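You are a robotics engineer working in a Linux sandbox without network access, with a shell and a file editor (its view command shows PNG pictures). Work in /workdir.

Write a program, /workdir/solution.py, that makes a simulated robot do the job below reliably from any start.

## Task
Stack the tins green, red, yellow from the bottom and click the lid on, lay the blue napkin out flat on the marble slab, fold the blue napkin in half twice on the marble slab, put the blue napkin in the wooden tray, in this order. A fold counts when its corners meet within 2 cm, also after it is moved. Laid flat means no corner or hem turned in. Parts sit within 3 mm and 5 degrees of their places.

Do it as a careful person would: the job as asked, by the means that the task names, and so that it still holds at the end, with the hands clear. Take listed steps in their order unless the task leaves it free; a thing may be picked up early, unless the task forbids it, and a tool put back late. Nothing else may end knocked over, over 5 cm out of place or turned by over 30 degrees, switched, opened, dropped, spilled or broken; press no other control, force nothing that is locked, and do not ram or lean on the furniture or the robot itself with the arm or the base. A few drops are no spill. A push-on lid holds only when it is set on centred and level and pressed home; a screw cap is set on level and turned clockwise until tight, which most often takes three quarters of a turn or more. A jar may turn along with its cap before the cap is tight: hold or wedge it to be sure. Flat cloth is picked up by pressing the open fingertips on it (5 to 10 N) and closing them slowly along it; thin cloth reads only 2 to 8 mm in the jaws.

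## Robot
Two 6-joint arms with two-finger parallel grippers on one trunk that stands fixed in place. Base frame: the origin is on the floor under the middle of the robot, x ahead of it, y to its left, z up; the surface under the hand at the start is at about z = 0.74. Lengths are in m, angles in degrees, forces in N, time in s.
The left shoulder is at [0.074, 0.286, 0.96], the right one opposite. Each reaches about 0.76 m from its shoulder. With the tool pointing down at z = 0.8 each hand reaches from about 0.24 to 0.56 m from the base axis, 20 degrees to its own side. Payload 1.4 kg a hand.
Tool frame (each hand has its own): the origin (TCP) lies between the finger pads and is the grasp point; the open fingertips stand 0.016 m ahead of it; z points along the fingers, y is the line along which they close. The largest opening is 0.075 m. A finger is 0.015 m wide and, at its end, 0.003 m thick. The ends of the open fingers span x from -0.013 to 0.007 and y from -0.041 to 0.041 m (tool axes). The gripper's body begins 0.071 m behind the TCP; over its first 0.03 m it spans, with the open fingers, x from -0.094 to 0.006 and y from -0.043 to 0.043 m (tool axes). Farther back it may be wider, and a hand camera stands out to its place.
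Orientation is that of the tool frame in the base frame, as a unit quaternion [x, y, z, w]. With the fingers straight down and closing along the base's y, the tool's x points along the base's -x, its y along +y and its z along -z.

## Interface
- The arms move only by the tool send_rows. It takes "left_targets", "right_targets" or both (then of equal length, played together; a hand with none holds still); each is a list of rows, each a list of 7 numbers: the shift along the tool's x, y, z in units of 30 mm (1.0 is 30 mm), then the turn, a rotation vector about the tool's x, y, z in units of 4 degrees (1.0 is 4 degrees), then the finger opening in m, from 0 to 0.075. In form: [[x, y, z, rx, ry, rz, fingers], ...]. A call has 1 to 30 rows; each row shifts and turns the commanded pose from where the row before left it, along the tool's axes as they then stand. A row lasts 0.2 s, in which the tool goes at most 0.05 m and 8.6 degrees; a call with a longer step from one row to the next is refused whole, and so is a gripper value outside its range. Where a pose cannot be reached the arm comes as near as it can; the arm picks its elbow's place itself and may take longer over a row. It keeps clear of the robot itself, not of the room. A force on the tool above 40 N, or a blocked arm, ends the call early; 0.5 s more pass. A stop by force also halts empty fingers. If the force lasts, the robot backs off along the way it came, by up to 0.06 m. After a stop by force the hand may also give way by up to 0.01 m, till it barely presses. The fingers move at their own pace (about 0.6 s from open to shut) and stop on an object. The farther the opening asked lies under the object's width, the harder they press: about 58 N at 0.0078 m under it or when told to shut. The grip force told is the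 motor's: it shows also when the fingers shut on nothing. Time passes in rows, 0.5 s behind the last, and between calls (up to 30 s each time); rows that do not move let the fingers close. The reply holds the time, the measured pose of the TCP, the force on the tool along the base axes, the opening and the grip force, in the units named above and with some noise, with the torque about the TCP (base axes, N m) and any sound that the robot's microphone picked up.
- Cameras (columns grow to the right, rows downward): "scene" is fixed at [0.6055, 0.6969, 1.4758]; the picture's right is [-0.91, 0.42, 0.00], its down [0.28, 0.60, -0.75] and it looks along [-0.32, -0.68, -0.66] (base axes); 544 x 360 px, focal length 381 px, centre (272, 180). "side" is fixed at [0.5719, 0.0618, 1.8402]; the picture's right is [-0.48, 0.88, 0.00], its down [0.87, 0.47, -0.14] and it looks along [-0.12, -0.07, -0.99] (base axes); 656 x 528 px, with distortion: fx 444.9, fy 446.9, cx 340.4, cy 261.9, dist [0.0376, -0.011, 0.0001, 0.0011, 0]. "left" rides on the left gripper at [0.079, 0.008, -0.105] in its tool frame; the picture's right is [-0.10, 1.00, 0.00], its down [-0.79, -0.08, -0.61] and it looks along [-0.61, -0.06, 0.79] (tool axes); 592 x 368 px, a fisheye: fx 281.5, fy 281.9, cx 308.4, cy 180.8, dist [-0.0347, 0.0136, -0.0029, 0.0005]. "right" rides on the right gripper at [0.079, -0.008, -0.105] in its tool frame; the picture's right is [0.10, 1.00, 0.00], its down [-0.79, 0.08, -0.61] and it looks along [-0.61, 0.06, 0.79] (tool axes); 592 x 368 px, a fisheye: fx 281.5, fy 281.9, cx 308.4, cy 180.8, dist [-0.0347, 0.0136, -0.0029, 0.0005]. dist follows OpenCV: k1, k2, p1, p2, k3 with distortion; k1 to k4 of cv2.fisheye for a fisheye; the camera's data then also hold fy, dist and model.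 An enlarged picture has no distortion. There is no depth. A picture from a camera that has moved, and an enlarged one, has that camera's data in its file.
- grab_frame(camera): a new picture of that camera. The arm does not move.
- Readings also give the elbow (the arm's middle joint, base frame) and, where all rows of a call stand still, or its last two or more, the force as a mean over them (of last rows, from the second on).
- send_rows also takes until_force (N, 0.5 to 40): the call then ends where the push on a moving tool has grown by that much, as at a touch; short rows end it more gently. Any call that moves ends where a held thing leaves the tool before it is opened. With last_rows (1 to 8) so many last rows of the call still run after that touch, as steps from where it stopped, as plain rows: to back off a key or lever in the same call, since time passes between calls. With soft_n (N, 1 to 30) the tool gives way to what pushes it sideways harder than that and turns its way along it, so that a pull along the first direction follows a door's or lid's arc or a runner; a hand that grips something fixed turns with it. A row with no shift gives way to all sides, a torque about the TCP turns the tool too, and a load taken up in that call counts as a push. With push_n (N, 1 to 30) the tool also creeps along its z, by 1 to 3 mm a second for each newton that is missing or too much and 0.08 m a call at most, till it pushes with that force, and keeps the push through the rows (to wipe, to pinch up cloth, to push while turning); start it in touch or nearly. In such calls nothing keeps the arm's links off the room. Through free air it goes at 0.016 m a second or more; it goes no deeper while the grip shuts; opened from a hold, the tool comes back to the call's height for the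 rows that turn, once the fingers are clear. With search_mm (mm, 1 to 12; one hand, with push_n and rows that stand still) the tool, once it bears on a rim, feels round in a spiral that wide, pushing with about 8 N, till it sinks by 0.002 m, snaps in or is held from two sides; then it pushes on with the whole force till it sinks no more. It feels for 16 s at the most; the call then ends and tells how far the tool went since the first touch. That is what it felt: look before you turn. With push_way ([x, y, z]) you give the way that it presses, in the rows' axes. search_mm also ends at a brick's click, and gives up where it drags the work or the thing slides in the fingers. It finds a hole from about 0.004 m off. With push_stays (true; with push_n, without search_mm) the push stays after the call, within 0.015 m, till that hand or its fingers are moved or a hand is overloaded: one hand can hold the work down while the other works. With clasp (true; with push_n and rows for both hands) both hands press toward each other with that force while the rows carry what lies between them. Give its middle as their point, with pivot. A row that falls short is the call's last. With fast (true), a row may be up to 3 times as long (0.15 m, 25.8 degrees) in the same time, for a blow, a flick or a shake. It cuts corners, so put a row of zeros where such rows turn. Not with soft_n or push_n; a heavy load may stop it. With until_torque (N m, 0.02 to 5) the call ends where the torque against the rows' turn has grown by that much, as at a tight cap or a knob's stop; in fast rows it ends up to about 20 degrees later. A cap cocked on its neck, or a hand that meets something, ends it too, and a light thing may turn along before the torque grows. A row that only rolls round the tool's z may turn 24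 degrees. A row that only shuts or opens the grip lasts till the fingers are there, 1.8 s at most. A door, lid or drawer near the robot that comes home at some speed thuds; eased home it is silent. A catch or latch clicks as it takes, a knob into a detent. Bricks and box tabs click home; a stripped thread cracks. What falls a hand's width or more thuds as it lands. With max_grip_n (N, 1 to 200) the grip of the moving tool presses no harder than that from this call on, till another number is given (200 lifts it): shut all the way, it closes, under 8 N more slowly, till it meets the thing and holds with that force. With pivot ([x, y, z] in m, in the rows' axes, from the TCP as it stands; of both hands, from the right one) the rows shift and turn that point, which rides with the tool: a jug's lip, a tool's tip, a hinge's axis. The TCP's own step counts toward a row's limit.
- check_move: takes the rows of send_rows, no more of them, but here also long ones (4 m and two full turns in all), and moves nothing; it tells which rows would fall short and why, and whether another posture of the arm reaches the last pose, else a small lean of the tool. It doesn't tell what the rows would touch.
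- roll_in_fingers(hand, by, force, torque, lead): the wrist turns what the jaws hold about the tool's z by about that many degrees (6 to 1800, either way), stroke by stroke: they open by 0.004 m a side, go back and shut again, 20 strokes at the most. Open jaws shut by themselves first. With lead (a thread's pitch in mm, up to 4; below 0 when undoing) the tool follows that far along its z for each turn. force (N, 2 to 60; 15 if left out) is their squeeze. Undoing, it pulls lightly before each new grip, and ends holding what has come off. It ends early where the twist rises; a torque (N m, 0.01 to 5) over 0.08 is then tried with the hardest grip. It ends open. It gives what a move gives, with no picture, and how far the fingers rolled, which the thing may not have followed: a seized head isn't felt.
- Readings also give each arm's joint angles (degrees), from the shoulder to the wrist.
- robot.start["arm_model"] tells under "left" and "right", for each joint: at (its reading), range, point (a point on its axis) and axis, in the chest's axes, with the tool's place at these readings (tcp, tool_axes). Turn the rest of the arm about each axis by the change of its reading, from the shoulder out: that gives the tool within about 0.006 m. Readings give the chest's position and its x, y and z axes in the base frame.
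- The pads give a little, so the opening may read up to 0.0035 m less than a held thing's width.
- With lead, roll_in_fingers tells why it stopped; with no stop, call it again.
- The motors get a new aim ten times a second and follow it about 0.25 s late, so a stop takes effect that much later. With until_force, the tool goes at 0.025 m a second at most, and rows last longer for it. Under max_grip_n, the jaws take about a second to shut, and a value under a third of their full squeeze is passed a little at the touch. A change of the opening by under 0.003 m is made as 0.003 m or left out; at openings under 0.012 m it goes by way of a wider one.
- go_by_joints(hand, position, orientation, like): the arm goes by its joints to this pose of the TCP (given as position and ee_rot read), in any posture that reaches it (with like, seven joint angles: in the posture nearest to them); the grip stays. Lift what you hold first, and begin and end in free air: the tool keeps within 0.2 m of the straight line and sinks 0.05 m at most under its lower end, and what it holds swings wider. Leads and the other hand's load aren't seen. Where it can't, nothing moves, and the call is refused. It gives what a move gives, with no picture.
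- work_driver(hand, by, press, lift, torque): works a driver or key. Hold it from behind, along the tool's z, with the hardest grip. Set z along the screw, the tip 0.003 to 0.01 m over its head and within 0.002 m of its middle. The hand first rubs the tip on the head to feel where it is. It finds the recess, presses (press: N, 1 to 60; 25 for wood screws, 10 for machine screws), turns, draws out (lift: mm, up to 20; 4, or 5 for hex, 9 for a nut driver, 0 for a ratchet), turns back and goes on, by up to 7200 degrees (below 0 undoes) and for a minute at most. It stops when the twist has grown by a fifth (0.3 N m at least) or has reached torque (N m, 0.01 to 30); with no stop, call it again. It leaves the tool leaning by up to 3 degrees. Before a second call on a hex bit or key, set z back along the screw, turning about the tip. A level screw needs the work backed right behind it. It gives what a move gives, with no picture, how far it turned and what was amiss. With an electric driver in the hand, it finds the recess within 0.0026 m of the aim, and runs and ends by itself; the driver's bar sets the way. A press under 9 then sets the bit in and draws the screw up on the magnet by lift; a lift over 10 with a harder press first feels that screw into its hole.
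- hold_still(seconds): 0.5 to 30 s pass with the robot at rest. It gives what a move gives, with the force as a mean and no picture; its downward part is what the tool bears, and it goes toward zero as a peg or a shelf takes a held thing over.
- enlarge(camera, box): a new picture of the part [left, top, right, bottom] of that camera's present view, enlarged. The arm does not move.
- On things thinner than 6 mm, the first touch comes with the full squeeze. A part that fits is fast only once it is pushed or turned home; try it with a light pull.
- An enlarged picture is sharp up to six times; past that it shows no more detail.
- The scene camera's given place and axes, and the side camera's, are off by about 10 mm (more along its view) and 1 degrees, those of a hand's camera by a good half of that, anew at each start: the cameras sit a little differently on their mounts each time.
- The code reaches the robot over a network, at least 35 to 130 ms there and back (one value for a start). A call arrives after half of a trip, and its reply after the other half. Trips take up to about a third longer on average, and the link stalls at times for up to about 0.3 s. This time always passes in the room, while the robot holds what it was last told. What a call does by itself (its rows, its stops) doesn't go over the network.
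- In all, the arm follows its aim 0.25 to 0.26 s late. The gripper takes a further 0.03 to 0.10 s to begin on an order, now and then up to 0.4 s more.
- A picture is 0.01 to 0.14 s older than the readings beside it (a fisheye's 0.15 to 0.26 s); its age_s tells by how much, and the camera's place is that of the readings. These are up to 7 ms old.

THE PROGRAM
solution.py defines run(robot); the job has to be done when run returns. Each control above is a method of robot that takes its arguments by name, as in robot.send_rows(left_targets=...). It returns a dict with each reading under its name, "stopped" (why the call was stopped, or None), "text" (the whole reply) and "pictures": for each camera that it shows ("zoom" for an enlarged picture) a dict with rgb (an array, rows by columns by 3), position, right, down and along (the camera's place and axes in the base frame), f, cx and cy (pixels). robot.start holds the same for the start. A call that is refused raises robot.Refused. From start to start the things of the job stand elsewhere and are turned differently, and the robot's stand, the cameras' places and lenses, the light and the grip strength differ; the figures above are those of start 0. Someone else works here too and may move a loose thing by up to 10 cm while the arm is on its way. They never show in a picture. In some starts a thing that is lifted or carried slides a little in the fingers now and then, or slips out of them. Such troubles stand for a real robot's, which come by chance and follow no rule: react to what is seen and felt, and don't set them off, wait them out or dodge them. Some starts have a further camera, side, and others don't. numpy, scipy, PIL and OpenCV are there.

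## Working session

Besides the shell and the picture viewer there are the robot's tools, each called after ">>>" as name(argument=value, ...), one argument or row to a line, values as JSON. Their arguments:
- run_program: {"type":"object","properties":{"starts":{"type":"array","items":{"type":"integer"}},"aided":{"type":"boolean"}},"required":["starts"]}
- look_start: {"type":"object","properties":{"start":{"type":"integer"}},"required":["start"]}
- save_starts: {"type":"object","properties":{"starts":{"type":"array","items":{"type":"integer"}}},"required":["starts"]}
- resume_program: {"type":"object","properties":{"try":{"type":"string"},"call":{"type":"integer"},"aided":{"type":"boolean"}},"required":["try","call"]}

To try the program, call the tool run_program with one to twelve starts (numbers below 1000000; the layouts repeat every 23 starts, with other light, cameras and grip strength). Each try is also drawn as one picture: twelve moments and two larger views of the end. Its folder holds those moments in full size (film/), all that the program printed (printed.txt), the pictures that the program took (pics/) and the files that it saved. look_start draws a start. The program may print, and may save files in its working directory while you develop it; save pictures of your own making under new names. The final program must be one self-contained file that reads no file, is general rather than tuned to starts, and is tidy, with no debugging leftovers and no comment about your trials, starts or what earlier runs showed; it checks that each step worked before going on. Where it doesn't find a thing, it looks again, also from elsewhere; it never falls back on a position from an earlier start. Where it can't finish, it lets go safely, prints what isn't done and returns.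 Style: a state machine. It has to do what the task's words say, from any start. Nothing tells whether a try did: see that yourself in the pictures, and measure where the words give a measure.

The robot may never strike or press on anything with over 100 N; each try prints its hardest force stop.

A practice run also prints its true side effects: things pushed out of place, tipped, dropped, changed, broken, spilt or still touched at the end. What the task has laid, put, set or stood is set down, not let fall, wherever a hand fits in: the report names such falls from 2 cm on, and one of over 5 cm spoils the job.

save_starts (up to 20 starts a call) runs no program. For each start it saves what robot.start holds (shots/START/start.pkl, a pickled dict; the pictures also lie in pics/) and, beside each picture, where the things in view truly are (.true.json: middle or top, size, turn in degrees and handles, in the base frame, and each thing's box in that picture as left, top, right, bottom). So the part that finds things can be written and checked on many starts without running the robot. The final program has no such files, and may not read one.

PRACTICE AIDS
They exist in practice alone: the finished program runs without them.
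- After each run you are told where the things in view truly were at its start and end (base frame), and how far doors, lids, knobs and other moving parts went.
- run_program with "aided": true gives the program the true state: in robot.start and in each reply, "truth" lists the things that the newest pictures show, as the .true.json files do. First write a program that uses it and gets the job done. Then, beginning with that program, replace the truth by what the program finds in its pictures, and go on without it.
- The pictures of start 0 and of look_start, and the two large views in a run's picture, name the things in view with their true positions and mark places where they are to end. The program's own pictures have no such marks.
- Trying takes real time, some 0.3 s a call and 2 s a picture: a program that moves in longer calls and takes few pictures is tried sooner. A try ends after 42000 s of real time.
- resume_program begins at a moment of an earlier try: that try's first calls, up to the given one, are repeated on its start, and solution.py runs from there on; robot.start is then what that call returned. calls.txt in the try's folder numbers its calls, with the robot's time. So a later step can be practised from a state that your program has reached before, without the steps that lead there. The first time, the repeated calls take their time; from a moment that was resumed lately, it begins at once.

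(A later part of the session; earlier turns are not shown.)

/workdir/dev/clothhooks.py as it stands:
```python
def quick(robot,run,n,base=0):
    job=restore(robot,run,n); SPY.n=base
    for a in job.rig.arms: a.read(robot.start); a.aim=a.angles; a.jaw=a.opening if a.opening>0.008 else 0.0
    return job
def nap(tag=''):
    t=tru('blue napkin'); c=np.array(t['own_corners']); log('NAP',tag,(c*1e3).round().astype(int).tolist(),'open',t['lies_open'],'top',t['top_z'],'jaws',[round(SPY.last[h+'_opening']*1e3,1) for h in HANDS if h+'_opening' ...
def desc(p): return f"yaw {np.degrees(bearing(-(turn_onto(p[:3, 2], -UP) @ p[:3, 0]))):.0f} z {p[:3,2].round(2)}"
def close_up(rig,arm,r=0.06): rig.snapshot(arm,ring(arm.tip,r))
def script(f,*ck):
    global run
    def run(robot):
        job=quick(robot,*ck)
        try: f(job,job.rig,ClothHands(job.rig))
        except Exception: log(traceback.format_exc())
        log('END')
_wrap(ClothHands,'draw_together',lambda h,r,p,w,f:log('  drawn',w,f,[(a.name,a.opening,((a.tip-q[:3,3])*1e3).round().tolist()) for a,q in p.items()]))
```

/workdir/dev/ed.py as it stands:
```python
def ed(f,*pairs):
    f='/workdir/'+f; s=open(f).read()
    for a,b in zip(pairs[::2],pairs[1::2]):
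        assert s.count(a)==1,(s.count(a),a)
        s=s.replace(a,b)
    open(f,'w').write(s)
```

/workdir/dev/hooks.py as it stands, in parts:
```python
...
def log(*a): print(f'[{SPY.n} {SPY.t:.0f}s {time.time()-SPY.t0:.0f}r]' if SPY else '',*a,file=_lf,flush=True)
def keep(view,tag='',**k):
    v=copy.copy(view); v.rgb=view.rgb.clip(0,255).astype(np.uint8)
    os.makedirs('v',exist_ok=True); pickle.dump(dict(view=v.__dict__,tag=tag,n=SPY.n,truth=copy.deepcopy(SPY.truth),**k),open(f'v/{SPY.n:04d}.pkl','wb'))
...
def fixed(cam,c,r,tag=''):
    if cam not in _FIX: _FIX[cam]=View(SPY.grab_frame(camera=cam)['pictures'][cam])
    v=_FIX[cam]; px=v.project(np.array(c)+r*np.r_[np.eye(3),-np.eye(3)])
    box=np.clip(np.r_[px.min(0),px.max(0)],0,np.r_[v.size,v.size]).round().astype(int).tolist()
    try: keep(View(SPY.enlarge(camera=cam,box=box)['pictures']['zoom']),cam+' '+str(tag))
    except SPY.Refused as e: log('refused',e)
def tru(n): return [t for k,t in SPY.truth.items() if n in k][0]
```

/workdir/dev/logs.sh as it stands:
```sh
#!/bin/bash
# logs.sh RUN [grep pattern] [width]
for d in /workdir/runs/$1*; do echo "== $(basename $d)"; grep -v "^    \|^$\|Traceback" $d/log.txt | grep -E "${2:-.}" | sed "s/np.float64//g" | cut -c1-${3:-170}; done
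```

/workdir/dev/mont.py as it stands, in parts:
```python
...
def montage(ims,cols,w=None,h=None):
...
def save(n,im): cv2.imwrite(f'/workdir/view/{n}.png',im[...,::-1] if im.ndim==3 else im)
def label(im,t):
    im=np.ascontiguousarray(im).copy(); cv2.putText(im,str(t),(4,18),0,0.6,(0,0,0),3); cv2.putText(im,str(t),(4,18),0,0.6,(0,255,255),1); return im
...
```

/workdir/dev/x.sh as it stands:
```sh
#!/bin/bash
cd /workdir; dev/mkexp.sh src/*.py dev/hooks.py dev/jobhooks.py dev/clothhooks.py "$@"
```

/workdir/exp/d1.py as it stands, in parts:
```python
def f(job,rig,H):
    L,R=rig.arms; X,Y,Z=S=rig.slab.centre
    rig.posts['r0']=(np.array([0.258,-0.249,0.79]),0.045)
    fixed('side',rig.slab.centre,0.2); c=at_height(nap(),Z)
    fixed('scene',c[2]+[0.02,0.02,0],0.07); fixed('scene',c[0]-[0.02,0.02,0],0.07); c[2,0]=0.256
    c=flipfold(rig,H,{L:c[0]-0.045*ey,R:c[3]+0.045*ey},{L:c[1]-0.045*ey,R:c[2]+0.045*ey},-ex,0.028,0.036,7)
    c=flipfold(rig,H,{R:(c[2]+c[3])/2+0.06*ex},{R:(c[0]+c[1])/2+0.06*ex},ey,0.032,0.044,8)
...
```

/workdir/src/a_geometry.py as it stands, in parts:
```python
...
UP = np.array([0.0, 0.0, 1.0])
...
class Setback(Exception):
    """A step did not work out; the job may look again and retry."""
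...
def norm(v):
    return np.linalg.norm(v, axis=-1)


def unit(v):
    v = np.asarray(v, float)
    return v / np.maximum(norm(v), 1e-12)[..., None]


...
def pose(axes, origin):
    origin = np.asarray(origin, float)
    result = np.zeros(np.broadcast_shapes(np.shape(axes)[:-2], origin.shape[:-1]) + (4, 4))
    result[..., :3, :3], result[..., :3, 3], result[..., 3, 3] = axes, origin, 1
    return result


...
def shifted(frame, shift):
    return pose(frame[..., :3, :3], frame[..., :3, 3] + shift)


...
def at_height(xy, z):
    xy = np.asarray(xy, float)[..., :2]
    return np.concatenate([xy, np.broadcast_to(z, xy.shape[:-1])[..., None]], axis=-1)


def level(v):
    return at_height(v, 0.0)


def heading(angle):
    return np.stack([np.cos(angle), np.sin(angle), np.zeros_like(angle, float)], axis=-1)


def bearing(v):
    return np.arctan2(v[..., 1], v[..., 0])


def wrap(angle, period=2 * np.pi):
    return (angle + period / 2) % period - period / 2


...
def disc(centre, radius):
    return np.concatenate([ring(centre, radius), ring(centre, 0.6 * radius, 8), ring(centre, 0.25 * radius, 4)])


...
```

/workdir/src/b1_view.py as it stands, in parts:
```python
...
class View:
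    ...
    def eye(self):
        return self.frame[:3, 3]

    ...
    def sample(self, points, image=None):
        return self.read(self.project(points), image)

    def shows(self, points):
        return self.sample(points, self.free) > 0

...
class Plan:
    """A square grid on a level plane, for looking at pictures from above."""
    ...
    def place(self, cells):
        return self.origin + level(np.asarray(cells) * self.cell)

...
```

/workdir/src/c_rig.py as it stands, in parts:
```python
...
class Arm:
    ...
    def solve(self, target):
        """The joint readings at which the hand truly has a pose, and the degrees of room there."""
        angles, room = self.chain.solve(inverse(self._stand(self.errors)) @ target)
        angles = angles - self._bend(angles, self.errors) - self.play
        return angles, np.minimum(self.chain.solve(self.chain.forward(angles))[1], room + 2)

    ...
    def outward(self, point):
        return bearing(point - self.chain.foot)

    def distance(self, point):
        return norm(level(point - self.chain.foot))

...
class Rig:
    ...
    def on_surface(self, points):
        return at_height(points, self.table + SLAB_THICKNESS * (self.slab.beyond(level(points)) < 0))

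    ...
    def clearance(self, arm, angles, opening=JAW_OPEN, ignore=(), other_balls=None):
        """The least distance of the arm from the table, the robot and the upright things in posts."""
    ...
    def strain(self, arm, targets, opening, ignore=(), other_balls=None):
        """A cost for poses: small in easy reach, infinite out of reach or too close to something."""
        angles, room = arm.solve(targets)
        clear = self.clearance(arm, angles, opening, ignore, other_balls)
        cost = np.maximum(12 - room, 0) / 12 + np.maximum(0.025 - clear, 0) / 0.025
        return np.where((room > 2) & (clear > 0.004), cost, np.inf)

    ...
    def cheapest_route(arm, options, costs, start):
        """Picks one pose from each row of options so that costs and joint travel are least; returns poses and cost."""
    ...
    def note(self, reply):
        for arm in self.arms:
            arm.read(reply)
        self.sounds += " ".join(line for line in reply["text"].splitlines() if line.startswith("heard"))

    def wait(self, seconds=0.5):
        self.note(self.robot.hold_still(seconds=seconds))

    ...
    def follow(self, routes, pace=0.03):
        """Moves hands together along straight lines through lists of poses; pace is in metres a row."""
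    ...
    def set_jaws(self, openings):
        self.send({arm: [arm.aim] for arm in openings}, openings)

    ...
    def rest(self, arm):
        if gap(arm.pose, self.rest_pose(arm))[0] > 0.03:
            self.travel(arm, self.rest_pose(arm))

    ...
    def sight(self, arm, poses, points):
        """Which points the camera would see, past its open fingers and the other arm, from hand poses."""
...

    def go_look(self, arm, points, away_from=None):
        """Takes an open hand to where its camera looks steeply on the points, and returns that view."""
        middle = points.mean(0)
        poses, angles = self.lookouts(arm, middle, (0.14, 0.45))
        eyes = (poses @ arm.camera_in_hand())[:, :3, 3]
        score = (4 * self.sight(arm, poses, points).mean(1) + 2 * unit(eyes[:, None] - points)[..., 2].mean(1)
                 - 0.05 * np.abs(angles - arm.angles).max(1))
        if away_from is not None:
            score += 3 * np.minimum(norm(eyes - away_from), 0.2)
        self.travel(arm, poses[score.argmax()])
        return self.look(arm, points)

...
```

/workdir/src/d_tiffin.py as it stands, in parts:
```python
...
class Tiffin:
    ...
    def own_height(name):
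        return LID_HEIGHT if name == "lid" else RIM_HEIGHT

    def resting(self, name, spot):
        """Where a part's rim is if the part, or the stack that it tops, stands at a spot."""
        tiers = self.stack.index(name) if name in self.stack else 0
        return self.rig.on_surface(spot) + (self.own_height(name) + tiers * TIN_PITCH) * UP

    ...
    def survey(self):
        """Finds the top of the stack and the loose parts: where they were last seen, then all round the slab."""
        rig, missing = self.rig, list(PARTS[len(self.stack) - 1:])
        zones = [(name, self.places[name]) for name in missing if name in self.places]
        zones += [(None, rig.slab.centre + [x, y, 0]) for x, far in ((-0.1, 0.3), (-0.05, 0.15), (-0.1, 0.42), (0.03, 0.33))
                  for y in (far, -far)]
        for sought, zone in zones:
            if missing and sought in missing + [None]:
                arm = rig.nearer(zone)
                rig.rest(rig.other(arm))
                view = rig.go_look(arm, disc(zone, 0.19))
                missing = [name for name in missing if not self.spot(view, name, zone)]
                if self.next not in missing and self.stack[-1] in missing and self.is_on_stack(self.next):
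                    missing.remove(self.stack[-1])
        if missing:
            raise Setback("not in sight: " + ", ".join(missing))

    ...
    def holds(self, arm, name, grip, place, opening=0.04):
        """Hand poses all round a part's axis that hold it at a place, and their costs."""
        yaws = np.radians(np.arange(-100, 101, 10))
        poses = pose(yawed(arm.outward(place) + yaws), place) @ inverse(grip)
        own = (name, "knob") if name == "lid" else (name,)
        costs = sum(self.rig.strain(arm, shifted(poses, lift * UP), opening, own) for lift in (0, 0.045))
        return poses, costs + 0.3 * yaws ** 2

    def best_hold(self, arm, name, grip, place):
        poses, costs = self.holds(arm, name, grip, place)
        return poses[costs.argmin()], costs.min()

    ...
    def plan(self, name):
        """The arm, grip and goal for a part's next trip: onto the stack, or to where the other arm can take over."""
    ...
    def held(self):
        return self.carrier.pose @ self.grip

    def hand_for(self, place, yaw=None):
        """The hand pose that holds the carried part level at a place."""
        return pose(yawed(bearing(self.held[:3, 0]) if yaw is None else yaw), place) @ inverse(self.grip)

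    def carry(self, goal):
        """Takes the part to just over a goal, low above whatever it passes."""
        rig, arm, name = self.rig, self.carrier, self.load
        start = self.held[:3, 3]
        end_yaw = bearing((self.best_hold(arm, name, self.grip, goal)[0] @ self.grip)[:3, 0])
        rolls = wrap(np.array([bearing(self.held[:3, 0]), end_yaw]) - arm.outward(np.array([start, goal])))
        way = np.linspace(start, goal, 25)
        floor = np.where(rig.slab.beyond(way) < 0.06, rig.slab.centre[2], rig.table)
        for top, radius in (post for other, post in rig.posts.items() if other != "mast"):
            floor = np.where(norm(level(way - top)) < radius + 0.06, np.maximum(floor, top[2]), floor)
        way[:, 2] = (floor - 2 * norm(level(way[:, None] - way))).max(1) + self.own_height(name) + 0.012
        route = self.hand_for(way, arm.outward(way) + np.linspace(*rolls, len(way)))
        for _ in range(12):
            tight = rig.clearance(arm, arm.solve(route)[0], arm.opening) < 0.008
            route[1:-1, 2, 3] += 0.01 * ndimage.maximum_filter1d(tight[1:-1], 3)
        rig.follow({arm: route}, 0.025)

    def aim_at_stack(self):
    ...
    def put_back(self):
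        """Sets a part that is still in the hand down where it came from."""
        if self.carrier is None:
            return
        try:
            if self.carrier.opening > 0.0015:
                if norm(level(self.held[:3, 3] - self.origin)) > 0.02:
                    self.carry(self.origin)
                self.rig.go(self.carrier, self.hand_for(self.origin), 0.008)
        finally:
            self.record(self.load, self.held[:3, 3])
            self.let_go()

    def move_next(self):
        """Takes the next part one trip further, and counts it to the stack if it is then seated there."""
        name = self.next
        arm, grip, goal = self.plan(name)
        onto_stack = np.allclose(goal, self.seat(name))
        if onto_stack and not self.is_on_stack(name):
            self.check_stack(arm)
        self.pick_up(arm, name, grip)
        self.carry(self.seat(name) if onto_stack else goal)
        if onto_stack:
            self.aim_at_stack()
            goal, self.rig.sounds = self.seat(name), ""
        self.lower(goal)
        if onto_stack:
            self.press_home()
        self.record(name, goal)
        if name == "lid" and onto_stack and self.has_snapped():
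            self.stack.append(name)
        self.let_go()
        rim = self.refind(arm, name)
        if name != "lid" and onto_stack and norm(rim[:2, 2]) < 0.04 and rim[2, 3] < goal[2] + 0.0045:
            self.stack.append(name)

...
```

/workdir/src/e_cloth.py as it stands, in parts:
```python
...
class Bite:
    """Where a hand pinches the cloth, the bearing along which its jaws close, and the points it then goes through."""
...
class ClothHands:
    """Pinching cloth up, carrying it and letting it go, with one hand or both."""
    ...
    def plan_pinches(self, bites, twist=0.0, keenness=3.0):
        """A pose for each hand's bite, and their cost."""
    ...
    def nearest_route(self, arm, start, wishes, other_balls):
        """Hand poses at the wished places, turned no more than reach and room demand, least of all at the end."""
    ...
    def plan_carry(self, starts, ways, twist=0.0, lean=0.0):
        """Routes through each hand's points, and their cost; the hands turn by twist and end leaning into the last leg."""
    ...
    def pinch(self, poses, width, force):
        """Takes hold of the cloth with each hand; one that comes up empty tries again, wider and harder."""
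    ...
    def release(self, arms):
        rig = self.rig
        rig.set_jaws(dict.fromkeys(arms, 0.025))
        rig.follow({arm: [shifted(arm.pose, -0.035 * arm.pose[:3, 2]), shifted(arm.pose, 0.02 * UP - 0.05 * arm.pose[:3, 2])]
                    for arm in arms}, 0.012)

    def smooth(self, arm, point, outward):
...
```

View /workdir/view/v.png

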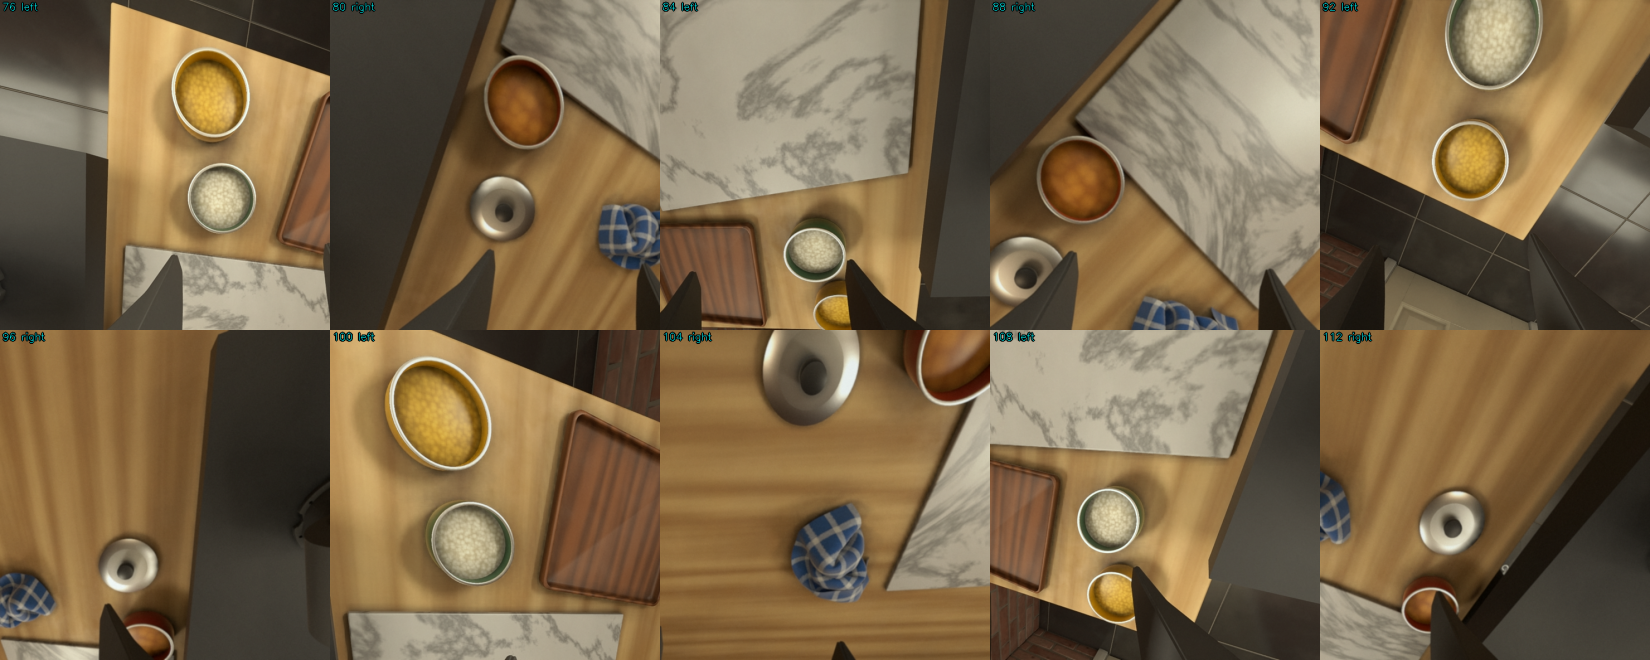

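```bash
cd /workdir; python3 - <<'E'
import sys; sys.path.insert(0,'dev')
from ed import ed
ed('src/d_tiffin.py',
'''        own = (name, "knob") if name == "lid" else (name,)
''','''        own = [post for post, (top, _) in self.rig.posts.items() if post == name or norm(level(top - place)) < 0.03]
''',
'view = rig.go_look(arm, disc(zone, 0.19))','view = rig.go_look(arm, disc(zone, 0.19), steepness=0.8)',
'''        start = self.held[:3, 3]
        end_yaw = bearing((self.best_hold(arm, name, self.grip, goal)[0] @ self.grip)[:3, 0])
        rolls = wrap(np.array([bearing(self.held[:3, 0]), end_yaw]) - arm.outward(np.array([start, goal])))
        way = np.linspace(start, goal, 25)
''','''        ends = np.array([self.held[:3, 3], goal])
        way = arm.chain.foot + np.linspace(*arm.distance(ends), 25)[:, None] * heading(np.linspace(*arm.outward(ends), 25))
''',
'''        way[:, 2] = (floor - 2 * norm(level(way[:, None] - way))).max(1) + self.own_height(name) + 0.012
        route = self.hand_for(way, arm.outward(way) + np.linspace(*rolls, len(way)))
        for _ in range(12):
            tight = rig.clearance(arm, arm.solve(route)[0], arm.opening) < 0.008
            route[1:-1, 2, 3] += 0.01 * ndimage.maximum_filter1d(tight[1:-1], 3)
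        rig.follow({arm: route}, 0.025)
''','''        way[:, 2] = (floor - 1.5 * norm(level(way[:, None] - way))).max(1) + self.own_height(name) + 0.016
        options = self.hand_for(way[:, None], bearing(self.held[:3, 0]) + np.radians(np.arange(-180, 180, 3)))
        route, cost = rig.cheapest_route(arm, options, 0.1 * rig.strain(arm, options, arm.opening), arm.pose)
        if np.isinf(cost):
            raise Setback(f"no free way for the {name} part")
        rig.follow({arm: route}, 0.025)
''',
'''        """Sets a part that is still in the hand down where it came from."""''',
'''        """Sets a part that is still in the hand down where it came from, or else where it is."""''',
'''                if norm(level(self.held[:3, 3] - self.origin)) > 0.02:
                    self.carry(self.origin)
''','''                try:
                    if norm(level(self.held[:3, 3] - self.origin)) > 0.02:
                        self.carry(self.origin)
                except Setback:
                    self.origin = self.resting(self.load, self.held[:3, 3])
''',
'rim[2, 3] < goal[2] + 0.0045','rim[2, 3] < goal[2] + 0.004')
ed('src/c_rig.py',
'''    def go_look(self, arm, points, away_from=None):
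        """Takes an open hand to where its camera looks steeply on the points, and returns that view."""''',
'''    def go_look(self, arm, points, steepness=1.0, away_from=None):
        """Takes an open hand to where its camera sees the points at about that sine of slope, and returns the view."""''',
'''(4 * self.sight(arm, poses, points).mean(1) + 2 * unit(eyes[:, None] - points)[..., 2].mean(1)''',
'''(4 * self.sight(arm, poses, points).mean(1) - 2 * np.abs(unit(eyes[:, None] - points)[..., 2] - steepness).mean(1)''')
E
ls runs/00[5-8]_start1/pics | head -80 | tr '\n' ' '; cat > /tmp/a.py <<'E'
import sys; sys.path.insert(0,'dev')
from lib import *
fs=[f for r in (5,6,7,8) for f in sorted(glob.glob(f'runs/00{r}_start1/pics/*zoom*.png'))]
print(len(fs))
save('v',montage([label(cv2.imread(f)[...,::-1],f[7]+' '+f[-12:-9]) for f in fs[:32]],8,230,230))
E
python3 /tmp/a.py
```

```text
runs/005_start1/pics: 000_left.json 000_left.png 000_right.json 000_right.png 000_scene.json 000_scene.png 000_side.json 000_side.png 001_scene.json 001_scene.png 002_side.json 002_side.png 003_left.json 003_left.png 004_right.json 004_right.png 005_zoom.json 005_zoom.png 013_zoom.json 013_zoom.png 015_zoom.json 015_zoom.png 016_zoom.json 016_zoom.png 021_left.json 021_left.png 023_left.json 023_left.png 026_left.json 026_left.png 027_zoom.json 027_zoom.png 028_zoom.json 028_zoom.png 029_right.json 029_right.png 037_zoom.json 037_zoom.png 038_zoom.json 038_zoom.png  runs/006_start1/pics: 027_scene.json 027_scene.png 028_side.json 028_side.png 029_left.json 029_left.png 030_right.json 030_right.png 037_zoom.json 037_zoom.png 038_zoom.json 038_zoom.png 044_zoom.json 044_zoom.png 045_zoom.json 045_zoom.png 052_zoom.json 052_zoom.png 053_zoom.json 053_zoom.png 059_zoom.json 059_zoom.png 060_zoom.json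 060_zoom.png  runs/007_start1/pics: 027_scene.json 027_scene.png 028_side.json 028_side.png 029_left.json 029_left.png 030_right.json 030_right.png 036_zoom.json 036_zoom.png 037_zoom.json 31
```

View /workdir/view/v.png

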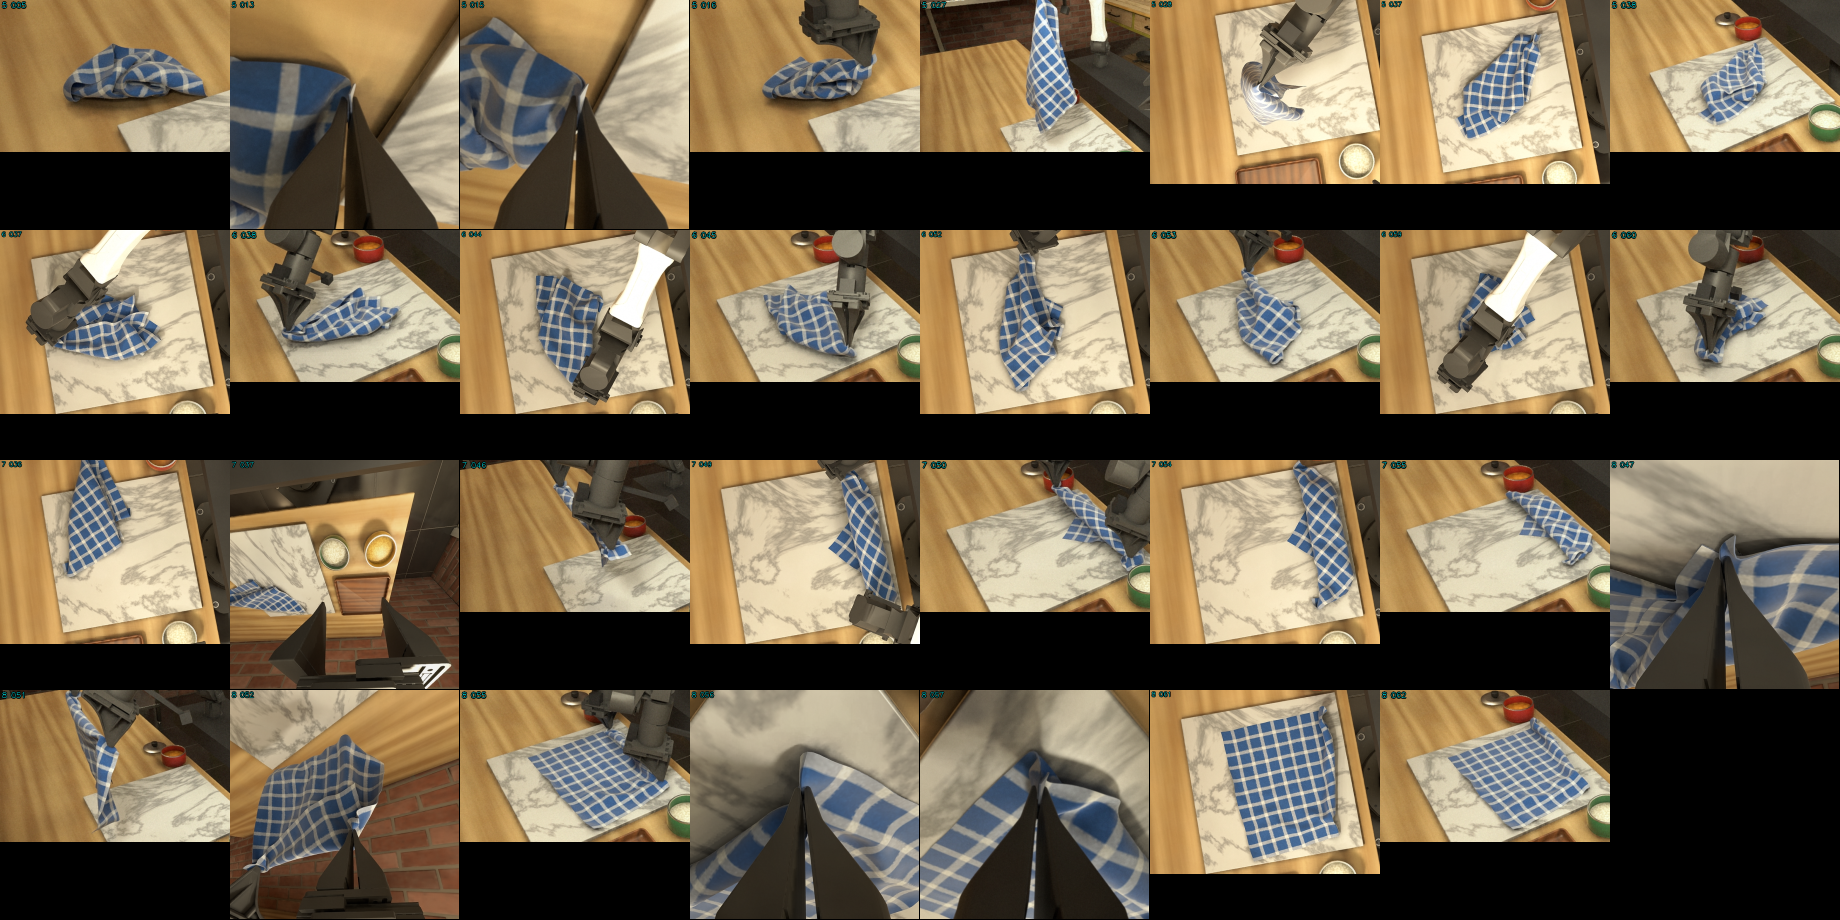

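```bash
cd /workdir; cat > src/b3_napkin.py <<'E'


# ---------------------------------------------------------------- seeing the napkin and the tray

def blueness(rgb):
    return np.log((rgb[..., 2] + 12) / (rgb[..., 0] + 12))


def round_kernel(radius):
    return cv2.getStructuringElement(cv2.MORPH_ELLIPSE, (2 * radius + 1, 2 * radius + 1))


def napkin_mask(rgb, shown, cell):
    """The largest blue patch in a picture from above, with the light stripes filled in."""
    blue = ((blueness(rgb) > 0.35) & shown).astype(np.uint8)
    labels, _ = ndimage.label(cv2.morphologyEx(blue, cv2.MORPH_CLOSE, round_kernel(round(0.009 / cell))))
    return (labels > 0) & (labels == np.bincount(labels.ravel(), blue.ravel()).argmax())


class Cloth:
    """The napkin as one view shows it from above."""

    def __init__(self, view, centre):
        self.plan = Plan(centre, 0.3, 0.001)
        self.rgb, self.shown = view.sample(self.plan.points), view.shows(self.plan.points)
        self.mask = napkin_mask(self.rgb, self.shown, self.plan.cell)
        self.area = self.mask.sum() * self.plan.cell ** 2
        contours = cv2.findContours(self.mask.astype(np.uint8), cv2.RETR_EXTERNAL, cv2.CHAIN_APPROX_NONE)[0]
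        self.outline = self.plan.place(contours[0][:, 0])
        self.centre = self.plan.points[self.mask].mean(0)
E
python3 - <<'E'
import sys; sys.path.insert(0,'dev')
from ed import ed
ed('src/e_cloth.py',
'''        rig.follow({arm: [shifted(arm.pose, -0.035 * arm.pose[:3, 2]), shifted(arm.pose, 0.02 * UP - 0.05 * arm.pose[:3, 2])]
                    for arm in arms}, 0.012)
''','''        steps = np.array([[0.012, 0], [0.024, 0], [0.035, 0.002], [0.04, 0.015], [0.04, 0.035]])
        rig.follow({arm: self.nearest_route(arm, arm.pose, shifted(arm.pose, steps @ [-arm.pose[:3, 2], UP]), None)[0]
                    for arm in arms}, 0.014)
''')
E
cat > exp/e1.py <<'E'
ex,ey=np.eye(3)[:2]
def see(rig,arm,c,r=0.2):
    v=rig.go_look(arm,disc(c,r)); C=Cloth(v,rig.on_surface(c)); keep(v,'nap',slab=rig.slab.__dict__,hand=arm.pose); nap('seen'); return C
def main(job):
    job.run(); rig=job.rig; H=ClothHands(rig); L,R=rig.arms
    C=see(rig,R,rig.slab.centre+[0.1,-0.32,0],0.16)
    last=C.centre+[0.03,0,0]
    for k in range(6):
        try:
            P=C.outline; P=P[R.distance(P)<0.6]; tip=P[norm(P-last).argmax()]
            inn=unit(C.plan.points[C.mask&(norm(C.plan.points-tip)<0.04)].mean(0)-tip)
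            end=rig.on_surface([0.38,min(0.05,rig.slab.centre[1]+0.08),0]); d=ey; s=end-[0.45,0.55,0.62][k%3]*d
            s[0]=0.36
            p=rig.on_surface(tip+0.014*inn)
            way=[p+0.15*UP,s+0.43*UP,s+0.1*d+0.36*UP,end-0.2*d+0.1*UP,end-0.08*d+0.03*UP,end+0.02*UP]
            Pz,c1=H.plan_pinches({R:Bite(p,bearing(inn),way)},0,1.0)
            tw=wrap(bearing(d)-bearing(Pz[R][:3,1]),np.pi)
            routes,c2=H.plan_carry(Pz,{R:way},tw,0.6); log('DRAG',k,p,np.degrees(bearing(inn)).round(),desc(Pz[R]),c1,c2)
            H.pinch(Pz,0.04,7); nap('pinched')
            j=routes[R][:,2,3].argmax()+1
            rig.follow({R:routes[R][:j]},0.04); rig.wait(0.5); fixed('scene',s+0.22*UP,0.23); nap('hung'); log(R.tip)
            rig.follow({R:routes[R][j:]},0.03); H.release([R]); last=end
            C=see(rig,R,end-0.19*d)
        except Setback as e:
            job.note(e); rig.set_jaws({R:0.05}); rig.rest(R); C=see(rig,R,at_height(tru('napkin')['centre'],0.74)); last=C.centre
E
dev/x.sh exp/e1.py
```

```text
(no output)
```

>>> run_program(
  starts=[1,17,7,4,11,20],
  aided=true,
)

```text
start 1: the program ran to its end; ended at 314 s after 273 calls; force stops 0; side effects: lunch napkin is still touched; picture: runs/032_start1/film.png
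truly, at the start (base frame, m): green tiffin tin middle [0.3, 0.24, 0.763], turned -172.0 degrees; red tiffin tin middle [0.258, -0.249, 0.763], turned -91.0 degrees; yellow tiffin tin middle [0.304, 0.374, 0.763], turned -49.0 degrees; tiffin lid middle [0.275, -0.375, 0.754], turned -51.0 degrees; blue napkin middle [0.548, -0.281, 0.763], its own corners [[0.548, -0.266, 0.741], [0.613, -0.341, 0.743], [0.574, -0.261, 0.79], [0.461, -0.209, 0.741]], 17% lying open; marble slab top [0.41, -0.01, 0.75], turned -90.0 degrees; lunch tray top [0.501, 0.319, 0.745], turned -91.0 degrees; wooden tray middle [0.501, 0.319, 0.751], turned -91.0 degrees
truly, at the end (base frame, m): green tiffin tin middle [0.3, 0.24, 0.763], turned -172.0 degrees; red tiffin tin middle [0.301, 0.24, 0.803], turned -90.0 degrees; yellow tiffin tin middle [0.301, 0.241, 0.843], turned -48.0 degrees; tiffin lid middle [0.301, 0.241, 0.874], turned 78.0 degrees; blue napkin middle [0.544, -0.276, 0.758], its own corners [[0.548, -0.266, 0.74], [0.609, -0.34, 0.743], [0.542, -0.301, 0.778], [0.44, -0.217, 0.743]], 19% lying open; marble slab top [0.41, -0.01, 0.75], turned -90.0 degrees; lunch tray top [0.501, 0.319, 0.745], turned -91.0 degrees; wooden tray middle [0.501, 0.319, 0.751], turned -91.0 degrees

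start 17: the program ran to its end; ended at 572 s after 413 calls; force stops 0; side effects: lunch napkin on the floor; picture: runs/032_start17/film.png
truly, at the start (base frame, m): green tiffin tin middle [0.399, 0.152, 0.763], turned -108.0 degrees; red tiffin tin middle [0.382, -0.341, 0.763], turned -87.0 degrees; yellow tiffin tin middle [0.355, 0.289, 0.763], turned -124.0 degrees; tiffin lid middle [0.452, -0.467, 0.754], turned 94.0 degrees; blue napkin middle [0.628, -0.393, 0.762], its own corners [[0.625, -0.359, 0.741], [0.715, -0.406, 0.741], [0.668, -0.347, 0.76], [0.572, -0.343, 0.741]], 15% lying open; marble slab top [0.51, -0.11, 0.75], turned -90.0 degrees; lunch tray top [0.606, 0.217, 0.745], turned -86.0 degrees; wooden tray middle [0.606, 0.217, 0.751], turned -86.0 degrees
truly, at the end (base frame, m): green tiffin tin middle [0.399, 0.152, 0.763], turned -108.0 degrees; red tiffin tin middle [0.4, 0.152, 0.803], turned -36.0 degrees; yellow tiffin tin middle [0.399, 0.152, 0.843], turned -125.0 degrees; tiffin lid middle [0.399, 0.152, 0.874], turned 165.0 degrees; blue napkin middle [0.296, -0.127, 0.012], its own corners [[0.333, -0.315, 0.003], [0.289, -0.133, 0.028], [0.351, 0.057, 0.012], [0.313, -0.145, 0.002]], 22% lying open; marble slab top [0.51, -0.11, 0.75], turned -90.0 degrees; lunch tray top [0.606, 0.217, 0.745], turned -86.0 degrees

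start 7: the program ran to its end; ended at 549 s after 392 calls; force stops 0; side effects: none; picture: runs/032_start7/film.png
truly, at the start (base frame, m): green tiffin tin middle [0.336, 0.523, 0.763], turned 39.0 degrees; red tiffin tin middle [0.386, 0.044, 0.763], turned -122.0 degrees; yellow tiffin tin middle [0.346, 0.654, 0.763], turned -77.0 degrees; tiffin lid middle [0.442, -0.085, 0.754], turned 172.0 degrees; blue napkin middle [0.638, 0.003, 0.763], its own corners [[0.634, 0.024, 0.741], [0.712, -0.054, 0.741], [0.673, 0.046, 0.741], [0.528, 0.056, 0.742]], 17% lying open; marble slab top [0.46, 0.29, 0.75], turned -90.0 degrees; lunch tray top [0.53, 0.602, 0.745], turned -90.0 degrees; wooden tray middle [0.53, 0.602, 0.751], turned -90.0 degrees
truly, at the end (base frame, m): green tiffin tin middle [0.336, 0.524, 0.763], turned 39.0 degrees; red tiffin tin middle [0.337, 0.525, 0.803], turned -51.0 degrees; yellow tiffin tin middle [0.337, 0.525, 0.843], turned -77.0 degrees; tiffin lid middle [0.337, 0.525, 0.874], turned -116.0 degrees; blue napkin middle [0.392, -0.095, 0.753], its own corners [[0.368, -0.223, 0.743], [0.37, 0.051, 0.757], [0.374, -0.101, 0.741], [0.393, -0.206, 0.741]], 28% lying open; marble slab top [0.46, 0.29, 0.75], turned -90.0 degrees; lunch tray top [0.53, 0.602, 0.745], turned -90.0 degrees; wooden tray middle [0.53, 0.602, 0.751], turned -90.0 degrees

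start 4: the program ran to its end; ended at 520 s after 341 calls; force stops 0; side effects: none; picture: runs/032_start4/film.png
truly, at the start (base frame, m): green tiffin tin middle [0.297, 0.412, 0.763], turned 11.0 degrees; red tiffin tin middle [0.221, -0.09, 0.763], turned -88.0 degrees; yellow tiffin tin middle [0.266, 0.525, 0.763], turned 1.0 degrees; tiffin lid middle [0.248, -0.215, 0.754], turned 120.0 degrees; blue napkin middle [0.47, -0.148, 0.764], its own corners [[0.456, -0.116, 0.741], [0.556, -0.129, 0.741], [0.475, -0.092, 0.743], [0.381, -0.144, 0.748]], 15% lying open; marble slab top [0.36, 0.14, 0.75], turned -90.0 degrees; lunch tray top [0.509, 0.459, 0.745], turned -96.0 degrees; wooden tray middle [0.509, 0.459, 0.751], turned -96.0 degrees
truly, at the end (base frame, m): green tiffin tin middle [0.296, 0.412, 0.763], turned 11.0 degrees; red tiffin tin middle [0.297, 0.412, 0.803], turned -16.0 degrees; yellow tiffin tin middle [0.297, 0.413, 0.843], turned 0.0 degrees; tiffin lid middle [0.297, 0.413, 0.874], turned 154.0 degrees; blue napkin middle [0.386, -0.112, 0.753], its own corners [[0.35, -0.308, 0.745], [0.431, -0.172, 0.743], [0.387, 0.062, 0.78], [0.474, -0.17, 0.747]], 30% lying open; marble slab top [0.36, 0.14, 0.75], turned -90.0 degrees; lunch tray top [0.509, 0.459, 0.745], turned -96.0 degrees; wooden tray middle [0.509, 0.459, 0.751], turned -96.0 degrees

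start 11: the program ran to its end; ended at 487 s after 325 calls; force stops 0; side effects: none; picture: runs/032_start11/film.png
truly, at the start (base frame, m): green tiffin tin middle [0.204, 0.473, 0.763], turned -143.0 degrees; red tiffin tin middle [0.229, 0.002, 0.763], turned -90.0 degrees; yellow tiffin tin middle [0.226, 0.633, 0.763], turned -52.0 degrees; tiffin lid middle [0.257, -0.121, 0.754], turned 158.0 degrees; blue napkin middle [0.496, -0.026, 0.765], its own corners [[0.506, 0.001, 0.741], [0.571, -0.073, 0.741], [0.549, 0.01, 0.747], [0.41, -0.006, 0.741]], 17% lying open; marble slab top [0.36, 0.24, 0.75], turned -90.0 degrees; lunch tray top [0.44, 0.571, 0.745], turned -89.0 degrees; wooden tray middle [0.44, 0.571, 0.751], turned -89.0 degrees
truly, at the end (base frame, m): green tiffin tin middle [0.204, 0.473, 0.763], turned -143.0 degrees; red tiffin tin middle [0.204, 0.473, 0.803], turned -15.0 degrees; yellow tiffin tin middle [0.205, 0.474, 0.843], turned -53.0 degrees; tiffin lid middle [0.205, 0.474, 0.874], turned -120.0 degrees; blue napkin middle [0.377, -0.101, 0.747], its own corners [[0.421, -0.186, 0.752], [0.401, 0.044, 0.747], [0.368, -0.15, 0.741], [0.332, -0.285, 0.741]], 59% lying open; marble slab top [0.36, 0.24, 0.75], turned -90.0 degrees; lunch tray top [0.44, 0.571, 0.745], turned -89.0 degrees; wooden tray middle [0.44, 0.571, 0.751], turned -89.0 degrees

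start 20: the program ran to its end; ended at 652 s after 518 calls; force stops 0; side effects: lunch napkin on the floor; picture: runs/032_start20/film.png
truly, at the start (base frame, m): green tiffin tin middle [0.391, 0.264, 0.763], turned -160.0 degrees; red tiffin tin middle [0.431, -0.243, 0.763], turned 177.0 degrees; yellow tiffin tin middle [0.388, 0.417, 0.763], turned 16.0 degrees; tiffin lid middle [0.453, -0.358, 0.754], turned 98.0 degrees; blue napkin middle [0.627, -0.312, 0.761], its own corners [[0.616, -0.297, 0.741], [0.724, -0.296, 0.741], [0.639, -0.253, 0.741], [0.496, -0.283, 0.744]], 19% lying open; marble slab top [0.51, -0.01, 0.75], turned -90.0 degrees; lunch tray top [0.577, 0.303, 0.745], turned -88.0 degrees; wooden tray middle [0.577, 0.303, 0.751], turned -88.0 degrees
truly, at the end (base frame, m): green tiffin tin middle [0.386, 0.294, 0.763], turned -160.0 degrees; red tiffin tin middle [0.386, 0.295, 0.803], turned -38.0 degrees; yellow tiffin tin middle [0.386, 0.296, 0.843], turned 15.0 degrees; tiffin lid middle [0.386, 0.296, 0.874], turned -121.0 degrees; blue napkin middle [0.3, -0.05, 0.01], its own corners [[0.353, -0.001, 0.001], [0.344, -0.178, 0.005], [0.349, -0.203, 0.001], [0.384, 0.075, 0.01]], 32% lying open; marble slab top [0.51, -0.01, 0.75], turned -90.0 degrees; lunch tray top [0.577, 0.303, 0.745], turned -88.0 degrees
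```

```bash
cd /workdir; dev/logs.sh 032 "aimed|SETBACK|REPLY|Error|find_napkin|DRAG|END" 160
```

```text
== 032_start1
[107 138s 117r]   aimed (array([ 1.,  1., 61.]), 0) [ 1.2  0.3 61.3]
[151 182s 158r]   aimed (array([-1.,  0., 62.]), 1) [-0.5 -0.1 61.8]
[228 262s 237r]   aimed (array([-1.,  1., 51.]), 0) [-1.   1.  24.1]
[241 273s 254r]   REPLY send_rows None ['heard: snap'] [12.3, -2.4, 0.0, 126.7, 46.2, 91.1, 13.6] [-41.4, -11.9, 0.0, 101.2, 66.8, 90.7, 3.9]
[246 278s 259r] STATE -> find_napkin
[250 285s 265r] DRAG 0 [ 0.4767 -0.2128  0.7398] -48.0 yaw 44 z [ 0.  0. -1.] 0.007284507227555645 0.8895753779831198
[273 314s 327r] END
== 032_start11
[104 138s 114r]   aimed (array([ 0.,  0., 61.]), 1) [-0.9  0.3 61.7]
[146 179s 154r]   aimed (array([ 0.,  0., 61.]), 1) [-0.3 -1.5 62.7]
[186 226s 201r]   aimed (array([ 1.,  1., 51.]), 1) [ 0.7  0.7 24.6]
[203 240s 218r]   REPLY send_rows None ['heard: snap'] [-42.7, 3.8, 0.0, 122.0, 56.9, 91.2, -28.3] [-36.2, -10.1, 0.0, 100.3, 71.8, 90.8, 3.1]
[208 244s 223r] STATE -> find_napkin
[212 252s 229r] DRAG 0 [ 0.4121 -0.0393  0.7391] -10.0 yaw 77 z [ 0.  0. -1.] 0.013916344968686465 1.013597543584589
[232 290s 335r] DRAG 1 [ 0.3614 -0.2507  0.7391] 118.0 yaw 25 z [ 0.  0. -1.] 0.004349674977983938 0.8935889110002871
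[250 326s 423r] DRAG 2 [ 0.4504 -0.3092  0.7391] 101.0 yaw 7 z [ 0.  0. -1.] 0.005108908021156692 0.9451207225506838
[271 366s 523r] DRAG 3 [ 0.3944 -0.2812  0.7391] 114.0 yaw 27 z [ 0.  0. -1.] 0.0072605895170415845 0.9550020114087882
[289 407s 625r] DRAG 4 [ 0.3953 -0.203   0.7391] 93.0 yaw 0 z [ 0.  0. -1.] 0.003524153017487326 0.8998684499714434
[307 444s 702r] DRAG 5 [ 0.3257 -0.2372  0.7391] 66.0 yaw -27 z [ 0.  0. -1.] 0.011645873815082619 0.8889611836436085
[325 487s 799r] END
== 032_start17
[143 181s 151r]   aimed (array([-1.,  0., 61.]), 1) [-1.   0.3 61.8]
[187 225s 192r]   aimed (array([ 0.,  1., 63.]), 0) [ 0.1  0.1 62.3]
[267 307s 271r]   aimed (array([ 1.,  0., 52.]), 0) [ 0.3 -0.2 24.5]
[286 323s 289r]   REPLY send_rows None ['heard: snap'] [25.1, 22.6, 0.0, 97.2, 49.5, 87.7, -20.8] [-41.1, -11.3, 0.0, 99.4, 67.4, 89.5, 3.1]
[291 327s 295r] STATE -> find_napkin
[295 335s 301r] DRAG 0 [ 0.5662 -0.4251  0.7396] -4.0 yaw 82 z [ 0.  0. -1.] 0.059953581238929056 0.9322187101392316
[315 374s 421r] DRAG 1 [ 0.4446 -0.2841  0.7496] 96.0 yaw 2 z [ 0.  0. -1.] 0.003516536408797064 0.766117193663988
[334 416s 514r] DRAG 2 [ 0.3774 -0.326   0.7396] 93.0 yaw 3 z [ 0.  0. -1.] 0.000528166001551129 0.806931838975892
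[354 455s 604r] DRAG 3 [ 0.2995 -0.3871  0.7396] 67.0 yaw -20 z [ 0.  0. -1.] 0.0032039750984756876 0.7157820120283425
[374 492s 685r] DRAG 4 [ 0.3344 -0.3671  0.7396] 84.0 yaw -6 z [ 0.  0. -1.] 0.00039710966711443654 0.7359058072709548
[394 530s 793r] DRAG 5 [ 0.3199 -0.3618  0.7396] 61.0 yaw -29 z [ 0.  0. -1.] 0.0015596776978138843 0.8023380846441857
[413 572s 897r] END
== 032_start20
[99 126s 111r] SETBACK move_part Setback('the red part does not sit in the hand') ['move_part', 'move_next', 'lower', 'check_grip']
[172 212s 191r]   aimed (array([ 1.,  4., 58.]), 1) [-0.4  1.6 61.8]
[211 250s 229r]   aimed (array([ 1.,  0., 59.]), 1) [ 0.2 -0.2 61.5]
[258 293s 273r]   aimed (array([ 0.,  0., 61.]), 1) [-0.6 -0.3 62. ]
[336 369s 350r]   aimed (array([ 1.,  1., 52.]), 1) [ 1.   0.4 24.4]
[350 380s 370r]   REPLY send_rows None ['heard: snap'] [-0.9, 11.5, 0.0, 111.6, 44.9, 93.5, 26.3] [-39.8, -15.1, 0.0, 103.3, 65.8, 92.4, 0.8]
[355 385s 376r] STATE -> find_napkin
[359 392s 381r] DRAG 0 [ 0.518  -0.2936  0.7395] -11.0 yaw 81 z [ 0.  0. -1.] 0.03992571251023734 0.9466469832918993
[379 432s 491r] DRAG 1 [ 0.4525 -0.2842  0.7395] 80.0 yaw -14 z [ 0.  0. -1.] 0.005032595815067634 0.856968470423974
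[397 474s 576r] DRAG 2 [ 0.3865 -0.2762  0.7395] 100.0 yaw 12 z [ 0.  0. -1.] 0.0015207712976962654 0.8306144181926666
[416 512s 672r] DRAG 3 [ 0.2887 -0.2655  0.7395] 75.0 yaw -23 z [-0.1   0.04 -0.99] 0.03737300003794808 0.9455222233070345
[449 553s 698r] SETBACK done Setback('the cloth did not come up between the fingers') ['pinch']
[454 562s 705r] DRAG 4 [ 0.2781 -0.2362  0.7395] 129.0 yaw 40 z [-0.08 -0.07 -0.99] 0.01481509047121928 0.8661227110478941
[480 599s 728r] SETBACK done Setback('the cloth did not come up between the fingers') ['pinch']
[485 607s 734r] DRAG 5 [ 0.2307 -0.2107  0.7395] 126.0 yaw 44 z [-0.29 -0.28 -0.91] 0.37841284429086175 1.1789810902544646
[513 643s 757r] SETBACK done Setback('the cloth did not come up between the fingers') ['pinch']
[518 652s 762r] END
== 032_start4
[104 141s 121r]   aimed (array([-1.,  0., 61.]), 0) [-0.5 -0.  62.1]
[145 182s 158r]   aimed (array([ 0.,  0., 61.]), 1) [ 0.4 -1.  62.6]
[194 236s 212r]   aimed (array([ 0.,  1., 51.]), 1) [-0.7  0.7 23.6]
[206 247s 227r]   REPLY send_rows None ['heard: snap'] [-30.2, 0.0, 0.0, 125.1, 52.9, 70.5, -86.3] [-37.8, -9.9, 0.0, 99.7, 69.7, 89.8, -1.3]
[211 252s 232r] STATE -> find_napkin
[215 259s 237r] DRAG 0 [ 0.4172 -0.1522  0.7394] -21.0 yaw 70 z [ 0.  0. -1.] 0.014455299531992918 0.9025281678812318
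[236 306s 405r] DRAG 1 [ 0.4339 -0.155   0.7394] 86.0 yaw -3 z [ 0.  0. -1.] 0.003715158263820103 0.8813165543423767
[263 362s 553r] DRAG 2 [ 0.4632 -0.3003  0.7394] 115.0 yaw 24 z [ 0.  0. -1.] 0.0036189645169265906 0.9232898670511216
[284 405s 662r] DRAG 3 [ 0.5232 -0.2992  0.7394] 114.0 yaw 24 z [ 0.  0. -1.] 0.0035341557400191824 1.1081387667898657
[305 446s 759r] DRAG 4 [ 0.3168 -0.2434  0.7394] 56.0 yaw -36 z [ 0.  0. -1.] 0.01504913377200387 0.8649184982240422
[323 484s 851r] DRAG 5 [ 0.4019 -0.3244  0.7394] 116.0 yaw 28 z [ 0.  0. -1.] 0.007548779333290889 0.8946297053172901
[341 520s 944r] END
== 032_start7
[107 141s 119r]   aimed (array([-1.,  1., 60.]), 1) [-1.7 -0.7 62.8]
[150 183s 160r]   aimed (array([ 1.,  0., 61.]), 1) [ 1.  -0.8 62.8]
[196 234s 211r]   aimed (array([ 1.,  1., 51.]), 2) [ 0.7  0.8 24.1]
[245 282s 276r]   aimed (array([ 0.,  0., 53.]), 1) [-0.5 -0.1 25.7]
[264 298s 302r]   REPLY send_rows None ['heard: snap'] [-39.0, 21.1, 0.0, 100.0, 49.3, 91.1, -1.9] [-37.0, -11.0, 0.0, 100.9, 68.9, 89.8, -1.0]
[269 303s 307r] STATE -> find_napkin
[273 309s 313r] DRAG 0 [0.5512 0.0478 0.7399] -3.0 yaw 67 z [ 0.23  0.54 -0.81] 0.5192669986731044 0.5482549907767172
[295 350s 415r] DRAG 1 [ 0.3693 -0.2773  0.7399] 101.0 yaw 12 z [ 0.  0. -1.] 0.0007916657507996842 0.8585052426658109
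[316 389s 508r] DRAG 2 [ 0.4563 -0.2763  0.7399] 123.0 yaw 35 z [ 0.  0. -1.] 0.0074323238946480425 0.8946895739492241
[337 431s 601r] DRAG 3 [ 0.4449 -0.2556  0.7399] 74.0 yaw -17 z [ 0.  0. -1.] 0.00398337034930958 0.9098755588197561
[355 471s 696r] DRAG 4 [ 0.3331 -0.233   0.7399] 85.0 yaw -2 z [ 0.  0. -1.] 0.003398368611073245 0.8400526726904898
[374 510s 783r] DRAG 5 [ 0.4054 -0.2452  0.7399] 80.0 yaw -7 z [ 0.  0. -1.] 0.004195876416047998 0.8766762494959106
[392 549s 875r] END
```

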